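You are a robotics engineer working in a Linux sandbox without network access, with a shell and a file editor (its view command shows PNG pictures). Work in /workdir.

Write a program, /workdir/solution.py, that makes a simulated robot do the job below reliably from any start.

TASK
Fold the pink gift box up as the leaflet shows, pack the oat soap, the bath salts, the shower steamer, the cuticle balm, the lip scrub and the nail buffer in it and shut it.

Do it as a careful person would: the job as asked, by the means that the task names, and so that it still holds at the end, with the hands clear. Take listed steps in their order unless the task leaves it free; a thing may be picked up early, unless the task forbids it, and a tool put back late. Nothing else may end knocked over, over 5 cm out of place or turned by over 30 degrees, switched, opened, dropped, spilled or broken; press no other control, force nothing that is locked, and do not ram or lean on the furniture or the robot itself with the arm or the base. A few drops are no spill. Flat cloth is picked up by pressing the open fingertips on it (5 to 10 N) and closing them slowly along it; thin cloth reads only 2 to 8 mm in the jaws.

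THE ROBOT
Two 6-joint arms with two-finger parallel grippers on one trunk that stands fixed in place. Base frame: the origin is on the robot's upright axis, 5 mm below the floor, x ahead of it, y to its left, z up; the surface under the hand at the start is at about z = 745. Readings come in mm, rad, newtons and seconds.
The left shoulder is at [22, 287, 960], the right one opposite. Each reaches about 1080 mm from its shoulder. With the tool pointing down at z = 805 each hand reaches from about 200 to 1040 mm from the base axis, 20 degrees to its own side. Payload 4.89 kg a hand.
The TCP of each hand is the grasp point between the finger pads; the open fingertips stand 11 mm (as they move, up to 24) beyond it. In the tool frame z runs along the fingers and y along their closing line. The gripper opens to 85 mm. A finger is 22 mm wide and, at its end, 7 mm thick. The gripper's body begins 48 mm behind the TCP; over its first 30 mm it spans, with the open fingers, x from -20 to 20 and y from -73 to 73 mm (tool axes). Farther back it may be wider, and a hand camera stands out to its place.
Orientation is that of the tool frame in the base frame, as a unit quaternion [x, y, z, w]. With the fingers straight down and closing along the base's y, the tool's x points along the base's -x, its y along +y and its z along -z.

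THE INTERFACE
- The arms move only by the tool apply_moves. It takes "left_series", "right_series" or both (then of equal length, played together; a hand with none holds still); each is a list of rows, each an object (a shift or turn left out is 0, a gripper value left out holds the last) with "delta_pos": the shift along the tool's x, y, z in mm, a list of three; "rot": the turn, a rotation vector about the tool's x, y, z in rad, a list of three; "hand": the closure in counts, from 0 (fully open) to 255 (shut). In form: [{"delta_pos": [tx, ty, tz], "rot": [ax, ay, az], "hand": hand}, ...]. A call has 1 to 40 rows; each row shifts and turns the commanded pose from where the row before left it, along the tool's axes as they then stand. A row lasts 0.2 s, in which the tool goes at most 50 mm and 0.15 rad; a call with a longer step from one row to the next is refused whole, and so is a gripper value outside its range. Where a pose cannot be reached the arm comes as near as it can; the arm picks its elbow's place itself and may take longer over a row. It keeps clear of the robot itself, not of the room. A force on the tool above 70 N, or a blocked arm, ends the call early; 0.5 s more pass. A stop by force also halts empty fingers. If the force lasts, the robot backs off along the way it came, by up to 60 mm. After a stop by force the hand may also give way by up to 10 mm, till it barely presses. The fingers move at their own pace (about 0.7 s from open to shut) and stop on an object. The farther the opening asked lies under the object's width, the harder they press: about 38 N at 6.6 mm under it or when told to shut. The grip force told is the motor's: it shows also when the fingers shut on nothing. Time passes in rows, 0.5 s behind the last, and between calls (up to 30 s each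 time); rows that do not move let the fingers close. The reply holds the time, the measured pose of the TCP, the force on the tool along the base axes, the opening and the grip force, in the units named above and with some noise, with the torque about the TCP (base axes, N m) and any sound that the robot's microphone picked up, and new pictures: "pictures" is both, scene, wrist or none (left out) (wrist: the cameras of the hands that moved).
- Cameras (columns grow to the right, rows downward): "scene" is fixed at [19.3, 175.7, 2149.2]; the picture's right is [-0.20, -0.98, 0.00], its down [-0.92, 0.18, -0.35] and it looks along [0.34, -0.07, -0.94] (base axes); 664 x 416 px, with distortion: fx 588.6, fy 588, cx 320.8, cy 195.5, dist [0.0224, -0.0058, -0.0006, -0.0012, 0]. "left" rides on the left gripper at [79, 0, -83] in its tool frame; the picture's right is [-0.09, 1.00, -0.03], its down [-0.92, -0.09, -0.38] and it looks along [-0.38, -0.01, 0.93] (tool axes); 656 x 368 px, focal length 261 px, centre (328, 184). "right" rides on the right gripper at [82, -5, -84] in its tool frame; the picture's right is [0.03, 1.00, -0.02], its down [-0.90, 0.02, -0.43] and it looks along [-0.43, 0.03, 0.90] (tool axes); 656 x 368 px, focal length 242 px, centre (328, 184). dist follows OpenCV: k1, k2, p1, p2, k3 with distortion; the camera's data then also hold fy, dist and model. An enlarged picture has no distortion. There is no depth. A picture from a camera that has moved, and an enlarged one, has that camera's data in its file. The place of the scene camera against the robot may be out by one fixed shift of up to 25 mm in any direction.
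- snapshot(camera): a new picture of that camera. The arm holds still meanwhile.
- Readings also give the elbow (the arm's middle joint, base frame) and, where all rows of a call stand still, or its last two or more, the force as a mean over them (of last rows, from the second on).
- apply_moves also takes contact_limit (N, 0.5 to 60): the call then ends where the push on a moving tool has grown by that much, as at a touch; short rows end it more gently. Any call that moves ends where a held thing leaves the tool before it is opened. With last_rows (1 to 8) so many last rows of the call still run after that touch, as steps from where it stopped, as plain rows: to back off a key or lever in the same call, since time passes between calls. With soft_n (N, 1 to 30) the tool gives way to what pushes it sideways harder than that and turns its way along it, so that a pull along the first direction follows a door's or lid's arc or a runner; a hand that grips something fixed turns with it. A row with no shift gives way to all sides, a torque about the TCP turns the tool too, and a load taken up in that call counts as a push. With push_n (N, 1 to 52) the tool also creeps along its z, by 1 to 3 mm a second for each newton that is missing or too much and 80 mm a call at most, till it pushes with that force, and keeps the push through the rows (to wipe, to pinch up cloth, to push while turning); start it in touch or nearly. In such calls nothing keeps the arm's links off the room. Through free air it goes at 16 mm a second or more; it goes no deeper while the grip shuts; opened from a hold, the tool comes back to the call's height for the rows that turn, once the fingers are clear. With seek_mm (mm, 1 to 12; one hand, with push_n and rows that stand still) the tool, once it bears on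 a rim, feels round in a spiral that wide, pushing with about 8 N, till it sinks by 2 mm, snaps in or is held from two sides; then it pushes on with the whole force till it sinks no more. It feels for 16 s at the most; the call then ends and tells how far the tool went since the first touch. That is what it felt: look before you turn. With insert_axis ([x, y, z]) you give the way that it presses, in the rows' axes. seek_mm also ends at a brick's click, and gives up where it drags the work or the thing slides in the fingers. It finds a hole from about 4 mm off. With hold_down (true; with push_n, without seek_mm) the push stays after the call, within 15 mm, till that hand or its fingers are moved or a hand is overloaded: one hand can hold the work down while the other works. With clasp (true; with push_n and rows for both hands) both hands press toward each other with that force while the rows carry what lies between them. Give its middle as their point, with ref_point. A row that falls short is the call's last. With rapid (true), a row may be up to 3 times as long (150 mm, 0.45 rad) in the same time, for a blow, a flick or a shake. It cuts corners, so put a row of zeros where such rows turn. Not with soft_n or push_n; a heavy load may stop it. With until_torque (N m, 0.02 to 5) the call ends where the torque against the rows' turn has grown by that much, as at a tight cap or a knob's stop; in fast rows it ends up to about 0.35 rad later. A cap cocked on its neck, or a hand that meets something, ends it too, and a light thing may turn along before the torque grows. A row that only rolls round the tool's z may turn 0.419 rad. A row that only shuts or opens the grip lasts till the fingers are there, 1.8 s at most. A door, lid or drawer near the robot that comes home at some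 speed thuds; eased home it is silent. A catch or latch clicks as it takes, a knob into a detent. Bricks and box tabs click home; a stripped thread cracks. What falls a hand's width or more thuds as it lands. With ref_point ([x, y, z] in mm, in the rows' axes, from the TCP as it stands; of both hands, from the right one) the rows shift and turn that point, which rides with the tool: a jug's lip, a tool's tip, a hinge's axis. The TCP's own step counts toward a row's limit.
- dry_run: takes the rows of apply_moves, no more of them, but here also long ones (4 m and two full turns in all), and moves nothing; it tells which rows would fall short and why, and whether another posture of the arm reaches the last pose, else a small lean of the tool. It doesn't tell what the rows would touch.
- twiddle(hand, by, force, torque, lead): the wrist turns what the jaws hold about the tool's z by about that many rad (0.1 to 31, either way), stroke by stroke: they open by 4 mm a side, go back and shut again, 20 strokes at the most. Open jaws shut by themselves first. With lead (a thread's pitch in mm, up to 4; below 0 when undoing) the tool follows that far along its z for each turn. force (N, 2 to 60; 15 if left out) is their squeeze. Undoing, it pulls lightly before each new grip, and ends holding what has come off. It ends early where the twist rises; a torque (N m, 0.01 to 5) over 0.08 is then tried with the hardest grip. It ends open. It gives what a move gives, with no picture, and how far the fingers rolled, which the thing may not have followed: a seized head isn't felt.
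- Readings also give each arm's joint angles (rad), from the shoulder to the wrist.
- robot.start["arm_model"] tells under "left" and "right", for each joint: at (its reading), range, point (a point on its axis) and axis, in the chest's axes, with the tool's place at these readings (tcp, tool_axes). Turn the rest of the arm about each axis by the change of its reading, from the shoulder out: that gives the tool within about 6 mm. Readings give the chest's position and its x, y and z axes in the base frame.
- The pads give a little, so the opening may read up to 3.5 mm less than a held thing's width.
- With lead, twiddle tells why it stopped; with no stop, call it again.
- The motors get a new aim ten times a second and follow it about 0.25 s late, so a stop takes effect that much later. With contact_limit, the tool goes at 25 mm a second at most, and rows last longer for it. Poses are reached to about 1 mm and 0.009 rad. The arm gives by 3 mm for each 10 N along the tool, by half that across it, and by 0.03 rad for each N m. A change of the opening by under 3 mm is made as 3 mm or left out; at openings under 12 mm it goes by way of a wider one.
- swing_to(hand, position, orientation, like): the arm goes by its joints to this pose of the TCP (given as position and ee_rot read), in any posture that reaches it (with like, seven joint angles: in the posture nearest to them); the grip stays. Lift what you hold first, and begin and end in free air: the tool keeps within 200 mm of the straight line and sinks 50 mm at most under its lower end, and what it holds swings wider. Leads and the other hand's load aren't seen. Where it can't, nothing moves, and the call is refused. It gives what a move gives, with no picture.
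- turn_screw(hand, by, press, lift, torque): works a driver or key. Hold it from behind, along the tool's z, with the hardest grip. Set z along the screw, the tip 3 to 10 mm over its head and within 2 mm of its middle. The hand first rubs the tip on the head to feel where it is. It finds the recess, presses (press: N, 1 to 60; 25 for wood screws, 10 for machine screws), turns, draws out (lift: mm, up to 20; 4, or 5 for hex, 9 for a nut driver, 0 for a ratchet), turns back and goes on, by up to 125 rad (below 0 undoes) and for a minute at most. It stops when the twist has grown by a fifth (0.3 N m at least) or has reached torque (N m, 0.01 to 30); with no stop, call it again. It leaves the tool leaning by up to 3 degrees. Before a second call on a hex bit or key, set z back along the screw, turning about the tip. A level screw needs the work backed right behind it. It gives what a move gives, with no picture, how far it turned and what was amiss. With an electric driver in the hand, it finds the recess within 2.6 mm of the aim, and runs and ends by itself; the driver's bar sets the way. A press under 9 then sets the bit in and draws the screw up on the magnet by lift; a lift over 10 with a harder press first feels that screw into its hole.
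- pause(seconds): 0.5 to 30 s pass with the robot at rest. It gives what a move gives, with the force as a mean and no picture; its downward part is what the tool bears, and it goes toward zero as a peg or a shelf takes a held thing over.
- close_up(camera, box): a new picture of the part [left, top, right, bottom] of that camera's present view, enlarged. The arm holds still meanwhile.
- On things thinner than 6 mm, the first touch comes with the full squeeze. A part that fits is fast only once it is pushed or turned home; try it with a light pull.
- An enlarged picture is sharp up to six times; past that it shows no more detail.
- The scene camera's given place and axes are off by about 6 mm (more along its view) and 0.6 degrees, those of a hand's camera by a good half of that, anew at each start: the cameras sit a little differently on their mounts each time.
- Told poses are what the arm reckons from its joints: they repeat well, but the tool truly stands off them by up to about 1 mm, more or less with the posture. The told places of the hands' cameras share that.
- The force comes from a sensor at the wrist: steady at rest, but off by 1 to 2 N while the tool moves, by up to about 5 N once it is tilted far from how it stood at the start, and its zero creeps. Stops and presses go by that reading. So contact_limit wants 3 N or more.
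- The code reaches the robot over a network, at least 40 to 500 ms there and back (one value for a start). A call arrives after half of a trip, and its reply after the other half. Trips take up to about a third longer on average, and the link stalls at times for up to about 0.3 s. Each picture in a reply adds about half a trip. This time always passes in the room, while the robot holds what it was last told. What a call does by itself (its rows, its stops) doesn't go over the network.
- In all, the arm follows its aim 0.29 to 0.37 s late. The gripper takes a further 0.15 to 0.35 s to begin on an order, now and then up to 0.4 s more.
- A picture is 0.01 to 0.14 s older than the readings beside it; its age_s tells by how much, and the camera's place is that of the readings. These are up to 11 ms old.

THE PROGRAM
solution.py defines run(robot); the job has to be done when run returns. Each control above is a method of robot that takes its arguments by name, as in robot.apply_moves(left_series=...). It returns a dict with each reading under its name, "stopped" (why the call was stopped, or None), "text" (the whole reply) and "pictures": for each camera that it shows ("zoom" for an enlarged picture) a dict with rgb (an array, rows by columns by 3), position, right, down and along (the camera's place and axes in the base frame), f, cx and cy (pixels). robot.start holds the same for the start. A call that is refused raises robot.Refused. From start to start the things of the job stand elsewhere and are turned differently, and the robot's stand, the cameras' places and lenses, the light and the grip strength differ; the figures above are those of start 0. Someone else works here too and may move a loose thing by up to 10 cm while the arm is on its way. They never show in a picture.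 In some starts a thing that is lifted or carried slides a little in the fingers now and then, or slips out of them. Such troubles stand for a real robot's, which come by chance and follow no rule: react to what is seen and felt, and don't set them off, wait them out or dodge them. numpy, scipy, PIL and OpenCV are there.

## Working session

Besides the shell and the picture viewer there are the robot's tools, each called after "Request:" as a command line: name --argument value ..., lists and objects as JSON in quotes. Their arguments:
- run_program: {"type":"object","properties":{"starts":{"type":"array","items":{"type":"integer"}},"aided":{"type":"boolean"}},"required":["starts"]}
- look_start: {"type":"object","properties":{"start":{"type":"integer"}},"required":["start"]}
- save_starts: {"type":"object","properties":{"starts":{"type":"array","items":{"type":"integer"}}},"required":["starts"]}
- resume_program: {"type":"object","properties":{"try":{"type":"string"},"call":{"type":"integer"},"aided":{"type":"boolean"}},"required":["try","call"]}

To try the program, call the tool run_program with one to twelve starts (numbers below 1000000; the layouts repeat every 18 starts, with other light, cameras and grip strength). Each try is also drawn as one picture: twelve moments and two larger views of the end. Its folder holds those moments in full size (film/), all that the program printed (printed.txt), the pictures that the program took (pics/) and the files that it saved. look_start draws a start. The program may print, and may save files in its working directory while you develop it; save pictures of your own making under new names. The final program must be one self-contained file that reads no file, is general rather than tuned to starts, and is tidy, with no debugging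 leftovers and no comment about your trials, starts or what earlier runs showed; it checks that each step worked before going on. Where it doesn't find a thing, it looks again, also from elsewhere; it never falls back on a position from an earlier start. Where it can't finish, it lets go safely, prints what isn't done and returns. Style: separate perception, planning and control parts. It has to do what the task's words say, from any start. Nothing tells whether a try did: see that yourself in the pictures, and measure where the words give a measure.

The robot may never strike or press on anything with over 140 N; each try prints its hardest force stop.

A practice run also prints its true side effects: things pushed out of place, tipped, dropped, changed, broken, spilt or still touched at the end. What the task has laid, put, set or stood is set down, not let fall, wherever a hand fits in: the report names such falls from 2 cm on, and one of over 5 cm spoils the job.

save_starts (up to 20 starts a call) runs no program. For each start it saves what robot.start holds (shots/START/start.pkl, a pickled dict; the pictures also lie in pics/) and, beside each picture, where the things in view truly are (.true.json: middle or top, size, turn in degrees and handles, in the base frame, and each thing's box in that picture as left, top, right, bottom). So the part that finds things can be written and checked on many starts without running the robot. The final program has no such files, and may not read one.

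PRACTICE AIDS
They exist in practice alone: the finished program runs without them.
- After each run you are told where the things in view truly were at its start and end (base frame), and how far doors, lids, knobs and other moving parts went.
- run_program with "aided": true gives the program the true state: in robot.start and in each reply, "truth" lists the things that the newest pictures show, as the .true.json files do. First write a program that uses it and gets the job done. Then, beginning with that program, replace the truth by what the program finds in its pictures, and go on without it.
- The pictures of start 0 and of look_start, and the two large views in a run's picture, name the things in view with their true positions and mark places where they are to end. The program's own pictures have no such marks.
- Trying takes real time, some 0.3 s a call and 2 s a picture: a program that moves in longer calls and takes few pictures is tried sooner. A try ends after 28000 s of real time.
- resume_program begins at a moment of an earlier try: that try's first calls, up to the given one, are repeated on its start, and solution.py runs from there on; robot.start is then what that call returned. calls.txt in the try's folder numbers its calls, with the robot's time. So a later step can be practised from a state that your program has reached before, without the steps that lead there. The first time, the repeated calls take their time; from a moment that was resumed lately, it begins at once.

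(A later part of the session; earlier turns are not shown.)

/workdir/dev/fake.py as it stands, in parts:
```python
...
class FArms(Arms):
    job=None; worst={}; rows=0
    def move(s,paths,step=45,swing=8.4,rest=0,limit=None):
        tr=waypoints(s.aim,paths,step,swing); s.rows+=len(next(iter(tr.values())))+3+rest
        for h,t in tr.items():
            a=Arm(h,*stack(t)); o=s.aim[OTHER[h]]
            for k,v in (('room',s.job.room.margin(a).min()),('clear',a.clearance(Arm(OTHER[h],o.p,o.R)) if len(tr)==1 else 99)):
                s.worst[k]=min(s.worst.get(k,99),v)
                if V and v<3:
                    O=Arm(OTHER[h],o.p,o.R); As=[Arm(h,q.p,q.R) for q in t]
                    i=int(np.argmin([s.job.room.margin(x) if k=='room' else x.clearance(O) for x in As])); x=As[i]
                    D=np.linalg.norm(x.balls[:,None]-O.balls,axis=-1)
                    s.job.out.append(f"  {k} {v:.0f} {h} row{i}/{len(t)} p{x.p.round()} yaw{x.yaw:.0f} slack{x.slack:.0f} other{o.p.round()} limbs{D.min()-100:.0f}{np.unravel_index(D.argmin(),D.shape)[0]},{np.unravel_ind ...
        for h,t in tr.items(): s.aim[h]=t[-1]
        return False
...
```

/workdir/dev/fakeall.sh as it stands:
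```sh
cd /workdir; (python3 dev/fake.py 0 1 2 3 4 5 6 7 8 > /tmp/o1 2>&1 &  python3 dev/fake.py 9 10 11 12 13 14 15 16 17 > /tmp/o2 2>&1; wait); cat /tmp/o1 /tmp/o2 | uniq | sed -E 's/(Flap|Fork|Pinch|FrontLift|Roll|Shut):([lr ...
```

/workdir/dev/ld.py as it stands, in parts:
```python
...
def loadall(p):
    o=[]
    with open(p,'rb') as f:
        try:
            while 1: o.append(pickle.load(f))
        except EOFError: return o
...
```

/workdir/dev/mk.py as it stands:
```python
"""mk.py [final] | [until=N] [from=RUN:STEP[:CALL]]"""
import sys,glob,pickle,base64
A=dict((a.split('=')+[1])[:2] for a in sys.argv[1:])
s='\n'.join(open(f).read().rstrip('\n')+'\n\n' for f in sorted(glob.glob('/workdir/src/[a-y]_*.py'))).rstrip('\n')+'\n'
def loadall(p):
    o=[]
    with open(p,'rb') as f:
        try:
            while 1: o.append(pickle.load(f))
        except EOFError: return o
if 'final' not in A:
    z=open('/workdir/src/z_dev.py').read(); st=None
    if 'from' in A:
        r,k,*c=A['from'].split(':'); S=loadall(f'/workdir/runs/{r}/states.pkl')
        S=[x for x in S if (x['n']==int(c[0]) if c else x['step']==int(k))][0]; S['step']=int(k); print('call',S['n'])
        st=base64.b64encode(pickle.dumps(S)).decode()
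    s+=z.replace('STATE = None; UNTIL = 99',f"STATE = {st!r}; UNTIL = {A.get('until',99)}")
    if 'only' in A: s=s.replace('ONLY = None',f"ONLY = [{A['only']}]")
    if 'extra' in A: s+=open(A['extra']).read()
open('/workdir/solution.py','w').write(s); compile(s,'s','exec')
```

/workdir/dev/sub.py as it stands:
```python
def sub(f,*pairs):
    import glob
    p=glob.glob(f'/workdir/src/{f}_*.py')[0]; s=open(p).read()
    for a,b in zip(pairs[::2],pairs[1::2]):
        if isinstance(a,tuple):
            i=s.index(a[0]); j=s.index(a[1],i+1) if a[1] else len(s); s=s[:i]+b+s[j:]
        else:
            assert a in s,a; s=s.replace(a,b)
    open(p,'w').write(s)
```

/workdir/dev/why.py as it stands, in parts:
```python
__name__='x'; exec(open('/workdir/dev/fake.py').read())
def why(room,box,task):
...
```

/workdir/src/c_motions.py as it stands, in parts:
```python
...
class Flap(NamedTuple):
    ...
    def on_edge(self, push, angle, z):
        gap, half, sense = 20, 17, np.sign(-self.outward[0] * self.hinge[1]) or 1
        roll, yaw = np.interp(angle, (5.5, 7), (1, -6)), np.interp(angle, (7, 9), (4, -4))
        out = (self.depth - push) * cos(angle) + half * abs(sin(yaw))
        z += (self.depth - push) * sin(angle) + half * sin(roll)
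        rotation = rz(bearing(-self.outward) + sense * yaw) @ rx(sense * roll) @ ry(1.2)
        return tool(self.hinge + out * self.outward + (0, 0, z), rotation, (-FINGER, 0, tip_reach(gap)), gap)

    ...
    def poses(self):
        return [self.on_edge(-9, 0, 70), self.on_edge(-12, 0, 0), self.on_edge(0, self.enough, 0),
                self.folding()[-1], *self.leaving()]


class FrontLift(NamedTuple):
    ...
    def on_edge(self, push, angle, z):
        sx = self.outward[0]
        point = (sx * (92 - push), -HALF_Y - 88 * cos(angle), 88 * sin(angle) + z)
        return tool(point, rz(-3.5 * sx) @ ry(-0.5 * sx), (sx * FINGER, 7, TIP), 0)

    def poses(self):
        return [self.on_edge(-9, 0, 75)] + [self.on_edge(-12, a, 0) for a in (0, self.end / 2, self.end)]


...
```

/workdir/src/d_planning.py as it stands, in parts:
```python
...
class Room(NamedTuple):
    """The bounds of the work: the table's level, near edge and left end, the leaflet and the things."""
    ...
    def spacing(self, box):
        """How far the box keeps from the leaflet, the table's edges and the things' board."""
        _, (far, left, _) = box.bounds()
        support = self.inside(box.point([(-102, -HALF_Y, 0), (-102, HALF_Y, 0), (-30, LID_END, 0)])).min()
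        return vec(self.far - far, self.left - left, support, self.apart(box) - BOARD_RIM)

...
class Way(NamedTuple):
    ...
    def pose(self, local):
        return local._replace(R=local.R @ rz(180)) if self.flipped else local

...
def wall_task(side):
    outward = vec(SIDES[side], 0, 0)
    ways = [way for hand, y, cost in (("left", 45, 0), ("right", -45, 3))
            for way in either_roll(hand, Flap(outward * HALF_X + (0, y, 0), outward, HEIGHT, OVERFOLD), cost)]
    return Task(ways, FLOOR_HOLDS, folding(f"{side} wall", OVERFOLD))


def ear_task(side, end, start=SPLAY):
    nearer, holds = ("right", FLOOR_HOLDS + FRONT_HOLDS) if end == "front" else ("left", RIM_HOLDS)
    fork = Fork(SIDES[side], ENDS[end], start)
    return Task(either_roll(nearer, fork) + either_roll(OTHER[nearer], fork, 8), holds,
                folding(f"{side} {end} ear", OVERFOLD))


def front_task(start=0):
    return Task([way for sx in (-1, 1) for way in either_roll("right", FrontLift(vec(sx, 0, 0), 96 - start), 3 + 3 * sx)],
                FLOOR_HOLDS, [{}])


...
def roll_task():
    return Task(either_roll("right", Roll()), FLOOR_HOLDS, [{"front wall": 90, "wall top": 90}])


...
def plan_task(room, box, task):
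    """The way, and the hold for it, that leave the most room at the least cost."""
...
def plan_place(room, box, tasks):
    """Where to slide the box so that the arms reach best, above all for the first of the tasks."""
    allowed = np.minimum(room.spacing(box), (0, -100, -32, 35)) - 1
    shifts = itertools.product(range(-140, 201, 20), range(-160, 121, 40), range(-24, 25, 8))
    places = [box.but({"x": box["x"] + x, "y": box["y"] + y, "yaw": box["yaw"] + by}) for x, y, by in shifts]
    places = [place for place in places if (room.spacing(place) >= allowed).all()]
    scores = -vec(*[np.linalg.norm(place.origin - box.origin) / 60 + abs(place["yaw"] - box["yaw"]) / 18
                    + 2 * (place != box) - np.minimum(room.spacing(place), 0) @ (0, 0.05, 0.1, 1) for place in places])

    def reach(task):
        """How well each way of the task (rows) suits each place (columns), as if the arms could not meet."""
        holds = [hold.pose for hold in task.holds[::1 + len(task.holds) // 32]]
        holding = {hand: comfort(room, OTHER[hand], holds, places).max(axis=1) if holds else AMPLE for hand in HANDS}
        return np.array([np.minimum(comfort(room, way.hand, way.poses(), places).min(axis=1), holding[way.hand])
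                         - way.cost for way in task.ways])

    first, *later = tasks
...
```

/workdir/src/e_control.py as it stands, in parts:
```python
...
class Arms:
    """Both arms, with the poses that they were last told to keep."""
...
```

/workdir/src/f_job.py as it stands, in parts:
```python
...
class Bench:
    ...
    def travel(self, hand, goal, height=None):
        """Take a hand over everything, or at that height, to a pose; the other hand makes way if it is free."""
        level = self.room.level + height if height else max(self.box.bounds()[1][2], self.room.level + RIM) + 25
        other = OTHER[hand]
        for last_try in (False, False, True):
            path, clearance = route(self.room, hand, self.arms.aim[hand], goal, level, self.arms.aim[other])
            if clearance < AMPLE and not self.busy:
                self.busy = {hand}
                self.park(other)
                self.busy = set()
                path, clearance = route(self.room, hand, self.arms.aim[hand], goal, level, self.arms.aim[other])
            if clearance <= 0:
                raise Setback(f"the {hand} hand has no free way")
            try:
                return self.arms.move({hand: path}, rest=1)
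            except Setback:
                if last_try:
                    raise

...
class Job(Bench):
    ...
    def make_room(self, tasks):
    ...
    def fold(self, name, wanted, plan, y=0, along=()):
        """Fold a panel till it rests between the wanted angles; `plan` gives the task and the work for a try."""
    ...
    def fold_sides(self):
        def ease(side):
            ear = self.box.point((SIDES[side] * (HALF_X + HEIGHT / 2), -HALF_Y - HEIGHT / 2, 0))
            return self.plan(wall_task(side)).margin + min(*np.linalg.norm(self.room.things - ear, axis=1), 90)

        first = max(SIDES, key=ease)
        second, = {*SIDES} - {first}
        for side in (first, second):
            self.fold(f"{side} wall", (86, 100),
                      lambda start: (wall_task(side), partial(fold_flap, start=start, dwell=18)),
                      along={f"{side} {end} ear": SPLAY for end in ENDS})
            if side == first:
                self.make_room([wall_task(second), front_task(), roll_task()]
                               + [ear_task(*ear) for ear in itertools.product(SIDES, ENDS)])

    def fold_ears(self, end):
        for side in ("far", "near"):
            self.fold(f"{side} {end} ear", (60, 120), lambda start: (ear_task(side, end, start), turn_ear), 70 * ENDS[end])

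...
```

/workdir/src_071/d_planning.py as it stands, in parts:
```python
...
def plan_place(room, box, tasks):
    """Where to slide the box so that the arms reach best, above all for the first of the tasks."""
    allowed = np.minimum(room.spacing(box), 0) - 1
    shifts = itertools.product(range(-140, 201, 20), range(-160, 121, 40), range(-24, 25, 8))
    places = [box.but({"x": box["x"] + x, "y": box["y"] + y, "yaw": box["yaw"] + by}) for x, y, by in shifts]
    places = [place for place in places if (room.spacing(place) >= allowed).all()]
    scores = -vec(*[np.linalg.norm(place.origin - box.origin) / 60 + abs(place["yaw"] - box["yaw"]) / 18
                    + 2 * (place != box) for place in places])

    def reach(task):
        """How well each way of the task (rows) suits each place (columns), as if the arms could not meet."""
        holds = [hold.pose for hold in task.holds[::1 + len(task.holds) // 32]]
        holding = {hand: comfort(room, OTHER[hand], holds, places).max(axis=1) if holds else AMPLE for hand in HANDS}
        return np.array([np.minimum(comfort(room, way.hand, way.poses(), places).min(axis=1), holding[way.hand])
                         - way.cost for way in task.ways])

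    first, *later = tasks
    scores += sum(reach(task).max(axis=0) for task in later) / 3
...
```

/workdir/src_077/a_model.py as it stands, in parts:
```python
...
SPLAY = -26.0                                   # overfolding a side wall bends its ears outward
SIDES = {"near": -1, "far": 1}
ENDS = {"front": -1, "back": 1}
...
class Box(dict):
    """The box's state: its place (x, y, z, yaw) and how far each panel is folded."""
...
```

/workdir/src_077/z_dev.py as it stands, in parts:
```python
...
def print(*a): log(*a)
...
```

```bash
cd /workdir && python3 - <<'E'
exec(open('dev/sub.py').read())
sub('d', '''                    + 2 * (place != box) - np.minimum(room.spacing(place), 0) @ (0, 0.05, 0.1, 1) for place in places])
''','''                    + 2 * (place != box) for place in places])
    scores += np.minimum([room.spacing(place) for place in places], (0, 0, 0, 10)) @ (0, 0.05, 0.1, 3)
''')
sub('f', ('        first = max(SIDES, key=ease)','    def fold_ears'), '''        first, second = sorted(SIDES, key=ease, reverse=True)
        try:
            self.fold_side(first)
        except Failure as reason:
            print(f"setback: {reason}")
            first, second = second, first
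            self.fold_side(first)
        ears = [ear_task(*ear) for ear in itertools.product(SIDES, ENDS)]
        self.make_room([wall_task(second), front_task(), roll_task(), *ears])
        self.fold_side(second)

    def fold_side(self, side):
        self.fold(f"{side} wall", (86, 100), lambda start: (wall_task(side), partial(fold_flap, start=start, dwell=18)),
                  along={f"{side} {end} ear": SPLAY for end in ENDS})

''')
E
time bash dev/fakeall.sh; cat > /tmp/w.py <<'E'
exec(open('/workdir/dev/ld.py').read())
for run in ('076_start2010','072_start48'):
    st=[s for s in loadall(f'runs/{run}/states.pkl') if s['box']['far wall']>50][0]; room=Room(*st['room']); box=Box(st['box'])
    T=[wall_task('near'), front_task(), roll_task()]+[ear_task(*ear) for ear in itertools.product(SIDES, ENDS)]
    p=plan_place(room,box,T); print(p['x'],p['y'],p['yaw'],room.spacing(box),room.spacing(p),room[:4],[round(plan_task(room,p,t).margin) for t in T])
E
python3 /tmp/w.py
```

```text
0 l lf r l r l l r l l [0,0,8]:l20 r lf l l l 8s rows=1748
1 l lf r r r l l r l l [-40,-40,0]:l20 r lf l l steamer69/12 l 6s rows=1732
2 l [-40,0,8]:l20 lf l r r l l r l l [0,-80,0]:l20 r lf l l scrub70/12 balm70/12 steamer69/12 buffer68/12 salts54/0 l 7s rows=1776
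3 l [-20,0,0]:l20 lf r r r l l r l l r lf l l steamer69/12 l 7s rows=1733
4 l lf l r r l l r l l [20,0,0]:l20 r lf [20,0,-24]:l20 l l salts58/0 Shut:l6 17s rows=1740
5 l lf r r r l l r l l [0,-40,0]:l20 r lf l l l 6s rows=1735
6 l lf r r r l l r l l [20,-80,0]:l20 r lf l l l 6s rows=1646
7 lf [100,40,-8]:l20 l r r r l l r l l [0,-40,8]:l20 r lf [-20,-40,-24]:l20 l l buffer62/12 l 12s rows=1786
8 r [-20,40,8]:l20 lf l r r l l r l [40,-40,0]:l20 l [-20,-40,0]:l20 r lf [0,0,-16]:l20 l l l 14s rows=1855
9 l [-20,0,0]:l20 lf r r r l l r l l [0,0,8]:l20 r lf l l scrub70/12 l 7s rows=1762
10 l lf l r r l l r l l [-20,-80,0]:l20 r lf l l scrub70/12 l Push:l20 7s rows=1779
11 Flap:rf8 [0,40,16]:l20 Flap:r1 l r r l l r l [40,-80,-8]:l20 Fork:l8 [0,0,8]:l20 r lf [20,40,-16]:l20 l l l 28s rows=1889
12 lf [-60,80,-24]:l20 l l r r l l r l l [20,-80,24]:l20 r lf l l soap69/12 buffer66/24 scrub69/12 balm64/24 l 7s rows=1844
13 l [-80,-40,0]:l20 lf l r r l l r l l [0,-80,16]:l20 r lf l l salts70/12 scrub67/24 steamer70/12 l Push:l20 6s rows=1824
14 lf [0,0,8]:l20 r l l r l l r l [20,-80,0]:l20 l [0,40,8]:l20 r lf [20,120,-16]:l20 l l salts62/12 [0,-80,0]:l20 l 20s rows=1935
15 l [20,0,0]:l20 lf l r r l l r l l [80,-80,0]:l20 r lf l l l 13s rows=1682
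16 l [0,40,0]:l20 lf r r r l l r l l [60,-40,0]:l20 r lf l l l 6s rows=1744
17 r [0,0,-8]:l20 lf l r r l l r l [40,-40,0]:l20 l r lf [0,0,-16]:l20 l l l 17s rows=1815
742.2979544453933 209.8340410630049 9.622468025738513 [ 19.7   0.4  17.9 -45. ] [107.1 -89.3   2.6  26.8] (np.float64(742.3), (np.float64(629.7189986654912), np.float64(-0.019999999999999685)), np.float64(990.4102464920973), np.float64(486.59027590743506)) [20, 20, 20, 20, 20, 18, 20]
743.1512153582825 209.06383641195055 9.51543025936882 [ 18.    0.4  19.8 -45. ] [105.5 -89.1   4.1  26. ] (np.float64(743.0), (np.float64(629.2140709513852), np.float64(-0.019999999999999685)), np.float64(989.6237994049231), np.float64(485.98866437664196)) [20, 20, 20, 20, 20, 18, 20]
real	1m51.472s
user	3m13.097s
sys	0m1.083s
```

```bash
cd /workdir && python3 - <<'E'
exec(open('dev/sub.py').read())
sub('c','self.on_edge(-9, 0, 70)','self.on_edge(-9, 0, 80)','self.on_edge(-9, 0, 75)','self.on_edge(-9, 0, 80)')
sub('f','goal, level, self.arms.aim[other])','goal, level, self.arms.pose(other))')
s=open('dev/fake.py').read()
s=s.replace("    def move(s,paths,step=45","    def pose(s,h): return s.aim[h] if hasattr(s,'aim') else Arms.pose(s,h)\n    def move(s,paths,step=45",1)
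open('dev/fake.py','w').write(s)
E
python3 dev/fake.py 11 8 14 | cut -c1-400; python3 dev/mk.py
```

```text
11 Flap:rf8 Pinch[0,40,16]:l20 Pinch[-20,40,16]:l20 Flap:r15 Pinch[0,-40,-24]:l20 Fork:l18 Fork:r20 FrontLift:r20 Pinch:l20 Pinch:l20 Roll:r20 Fork:l20 Pinch[60,-80,0]:l20 Fork:l8 Pinch[0,0,8]:l20 Pinch:r20 Flap:lf20 Pinch[20,40,-16]:l20 Flap:l20 Flap:l20 steamer73/0 balm73/0 soap73/0 scrub72/0 buffer72/0 salts71/0 Shut:l20 44s rows=1991
8 Flap:r20 Pinch[-20,40,8]:l20 Flap:lf20 Fork:l18 Fork:r20 FrontLift:r20 Pinch:l20 Pinch:l20 Roll:r20 Fork:l20 Pinch[40,-40,0]:l20 Fork:l20 Pinch[-20,-40,0]:l20 Pinch:r20 Flap:lf20 Pinch[0,0,-16]:l20 Flap:l20 Flap:l20 steamer73/0 salts73/0 balm73/0 scrub73/0 soap72/0 buffer72/0 Shut:l20 15s rows=1855
14 Flap:lf20 Pinch[0,0,8]:l20 Flap:r20 Fork:l18 Fork:l20 FrontLift:r20 Pinch:l20 Pinch:l20 Roll:r20 Fork:l20 Pinch[20,-80,0]:l20 Fork:l20 Pinch[0,40,8]:l20 Pinch:r20 Flap:lf20 Pinch[20,120,-16]:l20 Flap:l20 Flap:l20 balm73/0 scrub73/0 buffer72/0 steamer73/0 salts62/12 soap73/0 Pinch[0,-80,0]:l20 Shut:l20 20s rows=1935
```

Request:
run_program --starts '[2009,2027,2005,2010,2011,2026,2028,2020,2032,2042]' --aided true

```text
start 2009: the program ran to its end; ended at 782 s after 373 calls; force stops 0; side effects: none; picture: runs/078_start2009/film.png
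truly, at the start (base frame, mm): pink gift box middle [420.0, 267.0, 734.0], turned -2.0 degrees; oat soap middle [278.0, 14.0, 749.0], turned 98.0 degrees; pink gift box inside top [420.0, 268.0, 735.0], turned -2.0 degrees; bath salts middle [292.0, -81.0, 751.0], turned -6.0 degrees; shower steamer middle [374.0, 17.0, 751.0], turned -8.0 degrees; cuticle balm middle [346.0, -77.0, 748.0], turned -128.0 degrees; lip scrub middle [448.0, -21.0, 749.0], turned -39.0 degrees; nail buffer middle [460.0, -74.0, 750.0], turned 115.0 degrees; coral towel middle [589.0, -270.0, 755.0], its own corners [[549.0, -157.0, 739.0], [510.0, -264.0, 740.0], [489.0, -383.0, 741.0], [581.0, -176.0, 776.0]], 29% lying open; gift box leaflet middle [712.0, 248.0, 866.0], turned -90.0 degrees; pink gift box right back ear middle [546.0, 378.0, 734.0], turned to 0.0 degrees (shut 90.0, open 0.0); pink gift box right side middle [542.0, 263.0, 734.0], turned to 0.0 degrees (shut 90.0, open 0.0); pink gift box back wall middle [424.0, 383.0, 734.0], turned to -0.0 degrees (shut 90.0, open 0.0); gift board middle [370.0, -43.0, 736.0], turned -90.0 degrees; pink gift box right lid wing middle [541.0, 495.0, 734.0], turned to 0.0 degrees (shut 90.0, open 0.0); pink gift box lid middle [427.0, 495.0, 734.0], turned to 0.0 degrees (shut 90.0, open 0.0)
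truly, at the end (base frame, mm): pink gift box middle [422.0, 306.0, 734.0], turned -1.0 degrees; oat soap middle [278.0, 14.0, 749.0], turned 98.0 degrees; pink gift box inside top [422.0, 307.0, 735.0], turned -1.0 degrees; bath salts middle [292.0, -81.0, 751.0], turned -6.0 degrees; shower steamer middle [374.0, 17.0, 751.0], turned -8.0 degrees; cuticle balm middle [346.0, -77.0, 748.0], turned -128.0 degrees; lip scrub middle [448.0, -21.0, 749.0], turned -39.0 degrees; nail buffer middle [460.0, -74.0, 750.0], turned 115.0 degrees; coral towel middle [589.0, -270.0, 755.0], its own corners [[549.0, -157.0, 739.0], [510.0, -264.0, 740.0], [489.0, -383.0, 741.0], [581.0, -176.0, 776.0]], 29% lying open; pink gift box right back ear middle [533.0, 416.0, 760.0], turned to -27.6 degrees (shut 90.0, open 0.0); pink gift box right lid wing middle [539.0, 535.0, 734.0], turned to 0.0 degrees (shut 90.0, open 0.0); pink gift box lid middle [426.0, 534.0, 734.0], turned to -0.0 degrees (shut 90.0, open 0.0); pink gift box back wall middle [424.0, 422.0, 734.0], turned to 0.0 degrees (shut 90.0, open 0.0); pink gift box right side middle [518.0, 304.0, 760.0], turned to 90.3 degrees (shut 90.0, open 0.0); pink gift box left back ear middle [318.0, 421.0, 760.0], turned to -21.6 degrees (shut 90.0, open 0.0); gift board middle [370.0, -43.0, 736.0], turned -90.0 degrees
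truly, parts that move: pink gift box right back ear turns from 90 (shut) to 0 (open) degrees: 0 at the start, -52.1 to 0 on the way, -27.6 at the end; pink gift box right side turns from 90 (shut) to 0 (open) degrees: 0 at the start, 0 to 155.4 on the way, 90.3 at the end; pink gift box back wall turns from 90 (shut) to 0 (open) degrees: -0 at the start, -0.2 to -0 on the way, 0 at the end; pink gift box right lid wing turns from 90 (shut) to 0 (open) degrees: 0 at the start, 0 to 0 on the way, 0 at the end; pink gift box lid turns from 90 (shut) to 0 (open) degrees: 0 at the start, 0 to 0 on the way, -0 at the end; pink gift box right front ear turns from 90 (shut) to 0 (open) degrees: -0 at the start, -52.1 to 153.1 on the way, 91.6 at the end; pink gift box front wall turns from 90 (shut) to 0 (open) degrees: -0 at the start, -0 to 90.5 on the way, 51.9 at the end; pink gift box left side turns from 90 (shut) to 0 (open) degrees: 0 at the start, 0 to 153.2 on the way, 90.5 at the end
['293@619 setback: the front wall jammed\n', '331@697 setback: the front wall jammed\n', '369@772 setback: the front wall jammed\n', '372@779 not done, because the inner wall did not click home: fold the front wall over the ']

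start 2027: the program ran to its end; ended at 1250 s after 597 calls; force stops 0; side effects: none; picture: runs/078_start2027/film.png
truly, at the start (base frame, mm): pink gift box middle [420.0, 267.0, 734.0], turned -2.0 degrees; oat soap middle [278.0, 14.0, 749.0], turned 98.0 degrees; pink gift box inside top [420.0, 268.0, 735.0], turned -2.0 degrees; bath salts middle [292.0, -81.0, 751.0], turned -6.0 degrees; shower steamer middle [374.0, 17.0, 751.0], turned -8.0 degrees; cuticle balm middle [346.0, -77.0, 748.0], turned -128.0 degrees; lip scrub middle [448.0, -21.0, 749.0], turned -39.0 degrees; nail buffer middle [460.0, -74.0, 750.0], turned 115.0 degrees; coral towel middle [589.0, -270.0, 755.0], its own corners [[549.0, -157.0, 739.0], [510.0, -264.0, 740.0], [489.0, -383.0, 741.0], [581.0, -176.0, 776.0]], 29% lying open; pink gift box right back ear middle [546.0, 378.0, 734.0], turned to 0.0 degrees (shut 90.0, open 0.0); pink gift box back wall middle [424.0, 383.0, 734.0], turned to -0.0 degrees (shut 90.0, open 0.0); gift box leaflet middle [712.0, 248.0, 866.0], turned -90.0 degrees; pink gift box right side middle [542.0, 263.0, 734.0], turned to 0.0 degrees (shut 90.0, open 0.0); gift board middle [370.0, -43.0, 736.0], turned -90.0 degrees; pink gift box right lid wing middle [541.0, 495.0, 734.0], turned to 0.0 degrees (shut 90.0, open 0.0); pink gift box lid middle [427.0, 495.0, 734.0], turned to 0.0 degrees (shut 90.0, open 0.0)
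truly, at the end (base frame, mm): coral towel middle [589.0, -270.0, 755.0], its own corners [[549.0, -157.0, 739.0], [510.0, -264.0, 740.0], [489.0, -383.0, 741.0], [581.0, -176.0, 776.0]], 29% lying open; pink gift box back wall middle [466.0, 395.0, 760.0], turned to 87.8 degrees (shut 90.0, open 0.0); pink gift box lid middle [460.0, 310.0, 786.0], turned to 92.4 degrees (shut 90.0, open 0.0); pink gift box right lid wing middle [551.0, 299.0, 765.0], turned to 92.0 degrees (shut 90.0, open 0.0); gift board middle [370.0, -43.0, 736.0], turned -90.0 degrees; pink gift box right side middle [555.0, 297.0, 760.0], turned to 90.0 degrees (shut 90.0, open 0.0)
truly, parts that move: pink gift box right back ear turns from 90 (shut) to 0 (open) degrees: 0 at the start, -49.6 to 156.5 on the way, 91.1 at the end; pink gift box back wall turns from 90 (shut) to 0 (open) degrees: -0 at the start, -0.3 to 87.8 on the way, 87.8 at the end; pink gift box right side turns from 90 (shut) to 0 (open) degrees: 0 at the start, 0 to 154.8 on the way, 90 at the end; pink gift box right lid wing turns from 90 (shut) to 0 (open) degrees: 0 at the start, 0 to 154.4 on the way, 92 at the end; pink gift box lid turns from 90 (shut) to 0 (open) degrees: 0 at the start, -2.2 to 92.4 on the way, 92.4 at the end; pink gift box right front ear turns from 90 (shut) to 0 (open) degrees: -0 at the start, -49.7 to 151.4 on the way, 89.6 at the end; pink gift box front wall turns from 90 (shut) to 0 (open) degrees: -0 at the start, -0.2 to 90.5 on the way, 89.5 at the end; pink gift box left side turns from 90 (shut) to 0 (open) degrees: 0 at the start, 0 to 153.5 on the way, 90.4 at the end
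[]

start 2005: the program ran to its end; ended at 1322 s after 583 calls; force stops 0; side effects: none; picture: runs/078_start2005/film.png
truly, at the start (base frame, mm): pink gift box middle [331.0, 104.0, 738.0], turned 5.0 degrees; oat soap middle [389.0, -135.0, 755.0], turned 85.0 degrees; pink gift box inside top [330.0, 105.0, 739.0], turned 5.0 degrees; bath salts middle [321.0, -138.0, 756.0], turned -83.0 degrees; shower steamer middle [371.0, -247.0, 755.0], turned 137.0 degrees; cuticle balm middle [307.0, -259.0, 753.0], turned -96.0 degrees; lip scrub middle [373.0, -334.0, 754.0], turned -37.0 degrees; nail buffer middle [310.0, -322.0, 754.0], turned 66.0 degrees; gift box leaflet middle [754.0, 55.0, 870.0], turned -99.0 degrees; pink gift box right front ear middle [463.0, -1.0, 738.0], turned to -0.0 degrees (shut 90.0, open 0.0); coral towel middle [580.0, -449.0, 759.0], its own corners [[538.0, -336.0, 743.0], [501.0, -445.0, 743.0], [483.0, -564.0, 744.0], [570.0, -355.0, 780.0]], 29% lying open; pink gift box right side middle [452.0, 115.0, 738.0], turned to 0.0 degrees (shut 90.0, open 0.0); pink gift box front wall middle [341.0, -12.0, 738.0], turned to -0.0 degrees (shut 90.0, open 0.0); pink gift box wall top middle [344.0, -40.0, 738.0], turned to -0.0 degrees (shut 90.0, open 0.0); pink gift box right back ear middle [441.0, 229.0, 738.0], turned to 0.0 degrees (shut 90.0, open 0.0); pink gift box inner wall middle [347.0, -68.0, 738.0], turned to -0.0 degrees (shut 90.0, open 0.0)
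truly, at the end (base frame, mm): pink gift box middle [472.0, 66.0, 738.0], turned -7.0 degrees; gift board middle [344.0, -251.0, 740.0], turned 176.0 degrees; coral towel middle [580.0, -449.0, 759.0], its own corners [[538.0, -336.0, 743.0], [501.0, -445.0, 743.0], [483.0, -564.0, 744.0], [570.0, -355.0, 780.0]], 29% lying open; pink gift box wall top middle [461.0, -21.0, 790.0], turned to 88.7 degrees (shut 90.0, open 0.0); pink gift box front wall middle [461.0, -24.0, 764.0], turned to 89.5 degrees (shut 90.0, open 0.0); pink gift box lid flap middle [462.0, -15.0, 769.0], turned to 87.9 degrees (shut 90.0, open 0.0); pink gift box inner wall middle [462.0, -19.0, 765.0], turned to 90.5 degrees (shut 90.0, open 0.0)
truly, parts that move: pink gift box right front ear turns from 90 (shut) to 0 (open) degrees: -0 at the start, -46.8 to 154.2 on the way, 89.6 at the end; pink gift box right side turns from 90 (shut) to 0 (open) degrees: 0 at the start, 0 to 154.1 on the way, 90.4 at the end; pink gift box front wall turns from 90 (shut) to 0 (open) degrees: -0 at the start, -0 to 90.5 on the way, 89.5 at the end; pink gift box wall top turns from 90 (shut) to 0 (open) degrees: -0 at the start, -0.3 to 99.9 on the way, 88.7 at the end; pink gift box right back ear turns from 90 (shut) to 0 (open) degrees: 0 at the start, -46.7 to 155.8 on the way, 91.3 at the end; pink gift box inner wall turns from 90 (shut) to 0 (open) degrees: -0 at the start, -0.2 to 95.5 on the way, 90.5 at the end; pink gift box left side turns from 90 (shut) to 0 (open) degrees: -0 at the start, -0 to 154.5 on the way, 90.3 at the end; pink gift box back wall turns from 90 (shut) to 0 (open) degrees: -0 at the start, -0.2 to 87.8 on the way, 87.8 at the end
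[]

start 2010: the program ran to its end; ended at 938 s after 490 calls; force stops 0; side effects: none; picture: runs/078_start2010/film.png
truly, at the start (base frame, mm): pink gift box middle [802.0, 130.0, 744.0], turned 25.0 degrees; oat soap middle [774.0, -57.0, 762.0], turned -178.0 degrees; pink gift box inside top [802.0, 131.0, 745.0], turned 25.0 degrees; bath salts middle [777.0, -128.0, 762.0], turned -69.0 degrees; shower steamer middle [848.0, -64.0, 762.0], turned -66.0 degrees; cuticle balm middle [955.0, -66.0, 759.0], turned -142.0 degrees; lip scrub middle [851.0, -122.0, 761.0], turned 114.0 degrees; nail buffer middle [928.0, -144.0, 760.0], turned -92.0 degrees; pink gift box left lid wing middle [602.0, 292.0, 744.0], turned to 0.0 degrees (shut 90.0, open 0.0); pink gift box left back ear middle [643.0, 183.0, 744.0], turned to 0.0 degrees (shut 90.0, open 0.0); pink gift box lid middle [706.0, 336.0, 744.0], turned to 0.0 degrees (shut 90.0, open 0.0); pink gift box back wall middle [753.0, 235.0, 744.0], turned to 0.0 degrees (shut 90.0, open 0.0); pink gift box lid flap middle [660.0, 434.0, 744.0], turned to -0.0 degrees (shut 90.0, open 0.0); pink gift box left side middle [692.0, 78.0, 744.0], turned to 0.1 degrees (shut 90.0, open 0.0); gift board middle [855.0, -109.0, 747.0], turned -99.0 degrees; pink gift box left front ear middle [742.0, -27.0, 744.0], turned to 0.0 degrees (shut 90.0, open 0.0)
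truly, at the end (base frame, mm): pink gift box middle [751.0, 195.0, 744.0], turned 20.0 degrees; oat soap middle [780.0, -60.0, 761.0], turned -179.0 degrees; pink gift box inside top [750.0, 196.0, 745.0], turned 20.0 degrees; bath salts middle [782.0, -129.0, 761.0], turned -70.0 degrees; shower steamer middle [853.0, -67.0, 761.0], turned -67.0 degrees; cuticle balm middle [960.0, -71.0, 759.0], turned -143.0 degrees; lip scrub middle [856.0, -125.0, 760.0], turned 113.0 degrees; nail buffer middle [932.0, -148.0, 760.0], turned -93.0 degrees; pink gift box left lid wing middle [566.0, 374.0, 744.0], turned to -0.0 degrees (shut 90.0, open 0.0)
truly, parts that move: pink gift box left lid wing turns from 90 (shut) to 0 (open) degrees: 0 at the start, 0 to 0 on the way, -0 at the end; pink gift box left back ear turns from 90 (shut) to 0 (open) degrees: 0 at the start, -52.4 to 0.4 on the way, -27.9 at the end; pink gift box lid turns from 90 (shut) to 0 (open) degrees: 0 at the start, 0 to 0 on the way, -0 at the end; pink gift box back wall turns from 90 (shut) to 0 (open) degrees: 0 at the start, 0 to 0.1 on the way, 0 at the end; pink gift box lid flap turns from 90 (shut) to 0 (open) degrees: -0 at the start, -0 to -0 on the way, -0 at the end; pink gift box left side turns from 90 (shut) to 0 (open) degrees: 0.1 at the start, 0 to 155.5 on the way, 86.5 at the end; pink gift box left front ear turns from 90 (shut) to 0 (open) degrees: 0 at the start, -52.5 to 153.4 on the way, 90.9 at the end; pink gift box right lid wing turns from 90 (shut) to 0 (open) degrees: -0 at the start, -0 to -0 on the way, -0 at the end
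["235@535 setback: the card's edge kept slipping off the finger\n", "326@675 setback: the card's edge kept slipping off the finger\n", "407@802 setback: the card's edge kept slipping off the finger\n", "486@927 setback: the card's edge kept slipping off the finger\n"]

start 2011: the program ran to its end; ended at 1301 s after 578 calls; force stops 0; side effects: none; picture: runs/078_start2011/film.png
truly, at the start (base frame, mm): pink gift box middle [840.0, 261.0, 736.0], turned -8.0 degrees; oat soap middle [685.0, -210.0, 753.0], turned -6.0 degrees; pink gift box inside top [840.0, 262.0, 737.0], turned -8.0 degrees; bath salts middle [753.0, -259.0, 755.0], turned -80.0 degrees; shower steamer middle [689.0, -130.0, 754.0], turned -96.0 degrees; cuticle balm middle [772.0, -166.0, 750.0], turned 171.0 degrees; lip scrub middle [693.0, -55.0, 752.0], turned -108.0 degrees; nail buffer middle [777.0, -89.0, 752.0], turned -129.0 degrees; pink gift box left side middle [719.0, 279.0, 736.0], turned to 0.0 degrees (shut 90.0, open 0.0); pink gift box left front ear middle [702.0, 164.0, 736.0], turned to -0.0 degrees (shut 90.0, open 0.0); pink gift box left back ear middle [736.0, 393.0, 736.0], turned to 0.0 degrees (shut 90.0, open 0.0); gift board middle [731.0, -153.0, 738.0], turned -8.0 degrees; pink gift box front wall middle [823.0, 147.0, 736.0], turned to -0.0 degrees (shut 90.0, open 0.0); pink gift box wall top middle [819.0, 118.0, 736.0], turned to -0.0 degrees (shut 90.0, open 0.0); pink gift box inner wall middle [815.0, 91.0, 736.0], turned to -0.0 degrees (shut 90.0, open 0.0); pink gift box back wall middle [857.0, 375.0, 736.0], turned to -0.0 degrees (shut 90.0, open 0.0)
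truly, at the end (base frame, mm): 
truly, parts that move: pink gift box left side turns from 90 (shut) to 0 (open) degrees: 0 at the start, 0 to 155.1 on the way, 90.6 at the end; pink gift box left front ear turns from 90 (shut) to 0 (open) degrees: -0 at the start, -50.8 to 154.8 on the way, 89.6 at the end; pink gift box left back ear turns from 90 (shut) to 0 (open) degrees: 0 at the start, -50.7 to 156.6 on the way, 90.4 at the end; pink gift box front wall turns from 90 (shut) to 0 (open) degrees: -0 at the start, -0.2 to 90.5 on the way, 89.5 at the end; pink gift box wall top turns from 90 (shut) to 0 (open) degrees: -0 at the start, -0.2 to 102.4 on the way, 88.3 at the end; pink gift box inner wall turns from 90 (shut) to 0 (open) degrees: -0 at the start, -0 to 105.7 on the way, 90.9 at the end; pink gift box back wall turns from 90 (shut) to 0 (open) degrees: -0 at the start, -0.2 to 87.8 on the way, 87.7 at the end; pink gift box right side turns from 90 (shut) to 0 (open) degrees: 0 at the start, 0 to 153.3 on the way, 90.2 at the end
[]

start 2026: the program ran to its end; ended at 1184 s after 569 calls; force stops 0; side effects: none; picture: runs/078_start2026/film.png
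truly, at the start (base frame, mm): pink gift box middle [707.0, 205.0, 748.0], turned -8.0 degrees; oat soap middle [740.0, -108.0, 765.0], turned 16.0 degrees; pink gift box inside top [708.0, 207.0, 749.0], turned -8.0 degrees; bath salts middle [755.0, -177.0, 766.0], turned -102.0 degrees; shower steamer middle [828.0, -150.0, 765.0], turned -88.0 degrees; cuticle balm middle [812.0, -98.0, 763.0], turned -102.0 degrees; lip scrub middle [919.0, -70.0, 764.0], turned 43.0 degrees; nail buffer middle [892.0, -165.0, 764.0], turned -146.0 degrees; pink gift box left side middle [586.0, 222.0, 748.0], turned to -0.0 degrees (shut 90.0, open 0.0); pink gift box left front ear middle [571.0, 106.0, 748.0], turned to -0.0 degrees (shut 90.0, open 0.0); pink gift box left back ear middle [602.0, 335.0, 748.0], turned to 0.0 degrees (shut 90.0, open 0.0); pink gift box front wall middle [692.0, 91.0, 748.0], turned to -0.0 degrees (shut 90.0, open 0.0); pink gift box wall top middle [689.0, 63.0, 748.0], turned to -0.0 degrees (shut 90.0, open 0.0); pink gift box inner wall middle [685.0, 35.0, 748.0], turned to -0.0 degrees (shut 90.0, open 0.0); pink gift box back wall middle [723.0, 320.0, 748.0], turned to -0.0 degrees (shut 90.0, open 0.0); pink gift box left lid wing middle [626.0, 450.0, 748.0], turned to 0.0 degrees (shut 90.0, open 0.0)
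truly, at the end (base frame, mm): 
truly, parts that move: pink gift box left side turns from 90 (shut) to 0 (open) degrees: -0 at the start, -0 to 155.3 on the way, 90.4 at the end; pink gift box left front ear turns from 90 (shut) to 0 (open) degrees: -0 at the start, -51.6 to 154.7 on the way, 89.6 at the end; pink gift box left back ear turns from 90 (shut) to 0 (open) degrees: 0 at the start, -51.5 to 155.7 on the way, 90.9 at the end; pink gift box front wall turns from 90 (shut) to 0 (open) degrees: -0 at the start, -0 to 90.6 on the way, 89.5 at the end; pink gift box wall top turns from 90 (shut) to 0 (open) degrees: -0 at the start, -0.5 to 99.6 on the way, 88.6 at the end; pink gift box inner wall turns from 90 (shut) to 0 (open) degrees: -0 at the start, -0.2 to 105.8 on the way, 90.6 at the end; pink gift box back wall turns from 90 (shut) to 0 (open) degrees: -0 at the start, -0.4 to 87.8 on the way, 87.8 at the end; pink gift box left lid wing turns from 90 (shut) to 0 (open) degrees: 0 at the start, -0.6 to 154.2 on the way, 92 at the end
[]

start 2028: the program ran to its end; ended at 1320 s after 597 calls; force stops 0; side effects: none; picture: runs/078_start2028/film.png
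truly, at the start (base frame, mm): pink gift box middle [802.0, 130.0, 744.0], turned 25.0 degrees; oat soap middle [774.0, -57.0, 762.0], turned -178.0 degrees; pink gift box inside top [802.0, 131.0, 745.0], turned 25.0 degrees; bath salts middle [777.0, -128.0, 762.0], turned -69.0 degrees; shower steamer middle [848.0, -64.0, 762.0], turned -66.0 degrees; cuticle balm middle [955.0, -66.0, 759.0], turned -142.0 degrees; lip scrub middle [851.0, -122.0, 761.0], turned 114.0 degrees; nail buffer middle [928.0, -144.0, 760.0], turned -92.0 degrees; pink gift box left lid wing middle [602.0, 292.0, 744.0], turned to 0.0 degrees (shut 90.0, open 0.0); pink gift box left back ear middle [643.0, 183.0, 744.0], turned to 0.0 degrees (shut 90.0, open 0.0); pink gift box lid middle [706.0, 336.0, 744.0], turned to 0.0 degrees (shut 90.0, open 0.0); pink gift box back wall middle [753.0, 235.0, 744.0], turned to 0.0 degrees (shut 90.0, open 0.0); pink gift box left side middle [692.0, 78.0, 744.0], turned to 0.1 degrees (shut 90.0, open 0.0); pink gift box lid flap middle [660.0, 434.0, 744.0], turned to -0.0 degrees (shut 90.0, open 0.0); pink gift box right lid wing middle [806.0, 388.0, 744.0], turned to -0.0 degrees (shut 90.0, open 0.0); pink gift box right back ear middle [864.0, 286.0, 744.0], turned to 0.0 degrees (shut 90.0, open 0.0)
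truly, at the end (base frame, mm): 
truly, parts that move: pink gift box left lid wing turns from 90 (shut) to 0 (open) degrees: 0 at the start, -4.8 to 157.8 on the way, 94.3 at the end; pink gift box left back ear turns from 90 (shut) to 0 (open) degrees: 0 at the start, -47.6 to 157.1 on the way, 91.5 at the end; pink gift box lid turns from 90 (shut) to 0 (open) degrees: 0 at the start, -2.5 to 92.6 on the way, 92.6 at the end; pink gift box back wall turns from 90 (shut) to 0 (open) degrees: 0 at the start, -0.4 to 87.8 on the way, 87.8 at the end; pink gift box left side turns from 90 (shut) to 0 (open) degrees: 0.1 at the start, 0 to 154.3 on the way, 90.3 at the end; pink gift box lid flap turns from 90 (shut) to 0 (open) degrees: -0 at the start, -0 to 134.8 on the way, 87.3 at the end; pink gift box right lid wing turns from 90 (shut) to 0 (open) degrees: -0 at the start, -0 to 155.3 on the way, 92.8 at the end; pink gift box right back ear turns from 90 (shut) to 0 (open) degrees: 0 at the start, -48.3 to 154.7 on the way, 90.7 at the end
[]

start 2020: the program ran to its end; ended at 1274 s after 558 calls; force stops 0; side effects: none; picture: runs/078_start2020/film.png
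truly, at the start (base frame, mm): pink gift box middle [460.0, 164.0, 739.0], turned 20.0 degrees; oat soap middle [542.0, -216.0, 755.0], turned -49.0 degrees; pink gift box inside top [460.0, 165.0, 740.0], turned 20.0 degrees; bath salts middle [522.0, -155.0, 757.0], turned -39.0 degrees; shower steamer middle [463.0, -196.0, 756.0], turned 122.0 degrees; cuticle balm middle [366.0, -223.0, 753.0], turned -153.0 degrees; lip scrub middle [439.0, -144.0, 754.0], turned -137.0 degrees; nail buffer middle [366.0, -156.0, 755.0], turned 58.0 degrees; gift box leaflet middle [741.0, 109.0, 871.0], turned -84.0 degrees; pink gift box right front ear middle [614.0, 95.0, 739.0], turned to -0.0 degrees (shut 90.0, open 0.0); pink gift box right side middle [575.0, 205.0, 739.0], turned to 0.0 degrees (shut 90.0, open 0.0); pink gift box front wall middle [499.0, 55.0, 739.0], turned to -0.0 degrees (shut 90.0, open 0.0); pink gift box wall top middle [509.0, 28.0, 739.0], turned to -0.0 degrees (shut 90.0, open 0.0); pink gift box inner wall middle [518.0, 2.0, 739.0], turned to -0.0 degrees (shut 90.0, open 0.0); coral towel middle [645.0, -418.0, 760.0], its own corners [[604.0, -305.0, 744.0], [566.0, -413.0, 744.0], [547.0, -532.0, 745.0], [636.0, -324.0, 781.0]], 29% lying open; pink gift box right back ear middle [536.0, 313.0, 739.0], turned to 0.0 degrees (shut 90.0, open 0.0)
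truly, at the end (base frame, mm): gift board middle [461.0, -185.0, 741.0], turned 101.0 degrees; coral towel middle [645.0, -418.0, 760.0], its own corners [[604.0, -305.0, 744.0], [566.0, -413.0, 744.0], [547.0, -532.0, 745.0], [636.0, -324.0, 781.0]], 29% lying open
truly, parts that move: pink gift box right front ear turns from 90 (shut) to 0 (open) degrees: -0 at the start, -47.9 to 154 on the way, 89.6 at the end; pink gift box right side turns from 90 (shut) to 0 (open) degrees: 0 at the start, 0 to 154.3 on the way, 90.2 at the end; pink gift box front wall turns from 90 (shut) to 0 (open) degrees: -0 at the start, -0.2 to 90.5 on the way, 89.5 at the end; pink gift box wall top turns from 90 (shut) to 0 (open) degrees: -0 at the start, -0.4 to 102.2 on the way, 88.7 at the end; pink gift box inner wall turns from 90 (shut) to 0 (open) degrees: -0 at the start, -0 to 105.9 on the way, 90.5 at the end; pink gift box right back ear turns from 90 (shut) to 0 (open) degrees: 0 at the start, -47.8 to 154.5 on the way, 90.2 at the end; pink gift box right lid wing turns from 90 (shut) to 0 (open) degrees: 0 at the start, 0 to 154.5 on the way, 92.3 at the end; pink gift box back wall turns from 90 (shut) to 0 (open) degrees: -0 at the start, -0 to 87.9 on the way, 87.7 at the end
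[]

start 2032: the program ran to its end; ended at 1246 s after 612 calls; force stops 0; side effects: none; picture: runs/078_start2032/film.png
truly, at the start (base frame, mm): pink gift box middle [502.0, 180.0, 748.0], turned 8.0 degrees; oat soap middle [427.0, -70.0, 764.0], turned 178.0 degrees; pink gift box inside top [501.0, 181.0, 749.0], turned 8.0 degrees; bath salts middle [422.0, -151.0, 765.0], turned -98.0 degrees; shower steamer middle [503.0, -94.0, 765.0], turned -151.0 degrees; cuticle balm middle [505.0, -161.0, 763.0], turned 67.0 degrees; lip scrub middle [595.0, -70.0, 765.0], turned 154.0 degrees; nail buffer middle [581.0, -181.0, 764.0], turned 97.0 degrees; coral towel middle [694.0, -369.0, 769.0], its own corners [[664.0, -253.0, 753.0], [616.0, -357.0, 754.0], [585.0, -474.0, 755.0], [694.0, -275.0, 790.0]], 29% lying open; pink gift box right side middle [622.0, 198.0, 748.0], turned to 0.0 degrees (shut 90.0, open 0.0); pink gift box back wall middle [485.0, 294.0, 748.0], turned to -0.0 degrees (shut 90.0, open 0.0); pink gift box front wall middle [519.0, 65.0, 748.0], turned to -0.0 degrees (shut 90.0, open 0.0); gift board middle [501.0, -125.0, 750.0], turned -94.0 degrees; pink gift box right back ear middle [605.0, 311.0, 748.0], turned to 0.0 degrees (shut 90.0, open 0.0); pink gift box left side middle [381.0, 162.0, 748.0], turned to -0.0 degrees (shut 90.0, open 0.0); pink gift box wall top middle [523.0, 37.0, 748.0], turned to -0.0 degrees (shut 90.0, open 0.0)
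truly, at the end (base frame, mm): gift board middle [501.0, -125.0, 750.0], turned -94.0 degrees; coral towel middle [694.0, -369.0, 769.0], its own corners [[664.0, -253.0, 753.0], [616.0, -357.0, 754.0], [585.0, -474.0, 755.0], [694.0, -275.0, 790.0]], 29% lying open
truly, parts that move: pink gift box right side turns from 90 (shut) to 0 (open) degrees: 0 at the start, 0 to 154.9 on the way, 90.2 at the end; pink gift box back wall turns from 90 (shut) to 0 (open) degrees: -0 at the start, -0.1 to 87.8 on the way, 87.8 at the end; pink gift box front wall turns from 90 (shut) to 0 (open) degrees: -0 at the start, -0 to 90.5 on the way, 89.5 at the end; pink gift box right back ear turns from 90 (shut) to 0 (open) degrees: 0 at the start, -50.1 to 155.1 on the way, 90.7 at the end; pink gift box left side turns from 90 (shut) to 0 (open) degrees: -0 at the start, -0 to 154.7 on the way, 90.4 at the end; pink gift box wall top turns from 90 (shut) to 0 (open) degrees: -0 at the start, -0.4 to 102.3 on the way, 88.6 at the end; pink gift box right front ear turns from 90 (shut) to 0 (open) degrees: -0 at the start, -50.2 to 152.7 on the way, 89.6 at the end; pink gift box lid flap turns from 90 (shut) to 0 (open) degrees: 0 at the start, 0 to 135.6 on the way, 87.4 at the end
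['474@988 setback with the shower steamer: the thing slipped out\n', '538@1089 setback with the oat soap: the thing slipped out\n']

start 2042: the program ran to its end; ended at 1308 s after 618 calls; force stops 0; side effects: none; picture: runs/078_start2042/film.png
truly, at the start (base frame, mm): pink gift box middle [467.0, 229.0, 738.0], turned -4.0 degrees; oat soap middle [439.0, -43.0, 754.0], turned -131.0 degrees; pink gift box inside top [468.0, 230.0, 739.0], turned -4.0 degrees; bath salts middle [516.0, -63.0, 755.0], turned -105.0 degrees; shower steamer middle [474.0, -147.0, 755.0], turned -10.0 degrees; cuticle balm middle [387.0, -109.0, 753.0], turned -128.0 degrees; lip scrub middle [426.0, -222.0, 754.0], turned -68.0 degrees; nail buffer middle [346.0, -217.0, 755.0], turned -158.0 degrees; coral towel middle [646.0, -333.0, 758.0], its own corners [[616.0, -217.0, 743.0], [568.0, -321.0, 743.0], [538.0, -438.0, 744.0], [646.0, -239.0, 779.0]], 29% lying open; pink gift box right side middle [589.0, 220.0, 738.0], turned to 0.0 degrees (shut 90.0, open 0.0); pink gift box right back ear middle [598.0, 335.0, 738.0], turned to 0.0 degrees (shut 90.0, open 0.0); gift box leaflet middle [786.0, 237.0, 869.0], turned -102.0 degrees; pink gift box back wall middle [476.0, 345.0, 738.0], turned to -0.0 degrees (shut 90.0, open 0.0); pink gift box right front ear middle [580.0, 104.0, 738.0], turned to -0.0 degrees (shut 90.0, open 0.0); pink gift box front wall middle [459.0, 114.0, 738.0], turned to -0.0 degrees (shut 90.0, open 0.0); gift board middle [423.0, -141.0, 740.0], turned 152.0 degrees
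truly, at the end (base frame, mm): gift board middle [423.0, -141.0, 740.0], turned 152.0 degrees; coral towel middle [646.0, -333.0, 758.0], its own corners [[616.0, -217.0, 743.0], [568.0, -321.0, 743.0], [538.0, -438.0, 744.0], [646.0, -239.0, 779.0]], 29% lying open; pink gift box back wall middle [481.0, 320.0, 764.0], turned to 87.8 degrees (shut 90.0, open 0.0)
truly, parts that move: pink gift box right side turns from 90 (shut) to 0 (open) degrees: 0 at the start, 0 to 154.3 on the way, 90 at the end; pink gift box right back ear turns from 90 (shut) to 0 (open) degrees: 0 at the start, -48.1 to 155 on the way, 91 at the end; pink gift box back wall turns from 90 (shut) to 0 (open) degrees: -0 at the start, -0.2 to 87.8 on the way, 87.8 at the end; pink gift box right front ear turns from 90 (shut) to 0 (open) degrees: -0 at the start, -48.1 to 152.1 on the way, 89.6 at the end; pink gift box front wall turns from 90 (shut) to 0 (open) degrees: -0 at the start, -0.5 to 90.5 on the way, 89.5 at the end; pink gift box wall top turns from 90 (shut) to 0 (open) degrees: -0 at the start, -0.4 to 102.2 on the way, 88.6 at the end; pink gift box lid turns from 90 (shut) to 0 (open) degrees: 0 at the start, -2.1 to 91.6 on the way, 91.6 at the end; pink gift box lid flap turns from 90 (shut) to 0 (open) degrees: 0 at the start, 0 to 135.2 on the way, 88.2 at the end
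['520@1111 setback with the oat soap: the grip was amiss\n', '564@1186 setback with the oat soap: the thing slipped out\n']
```

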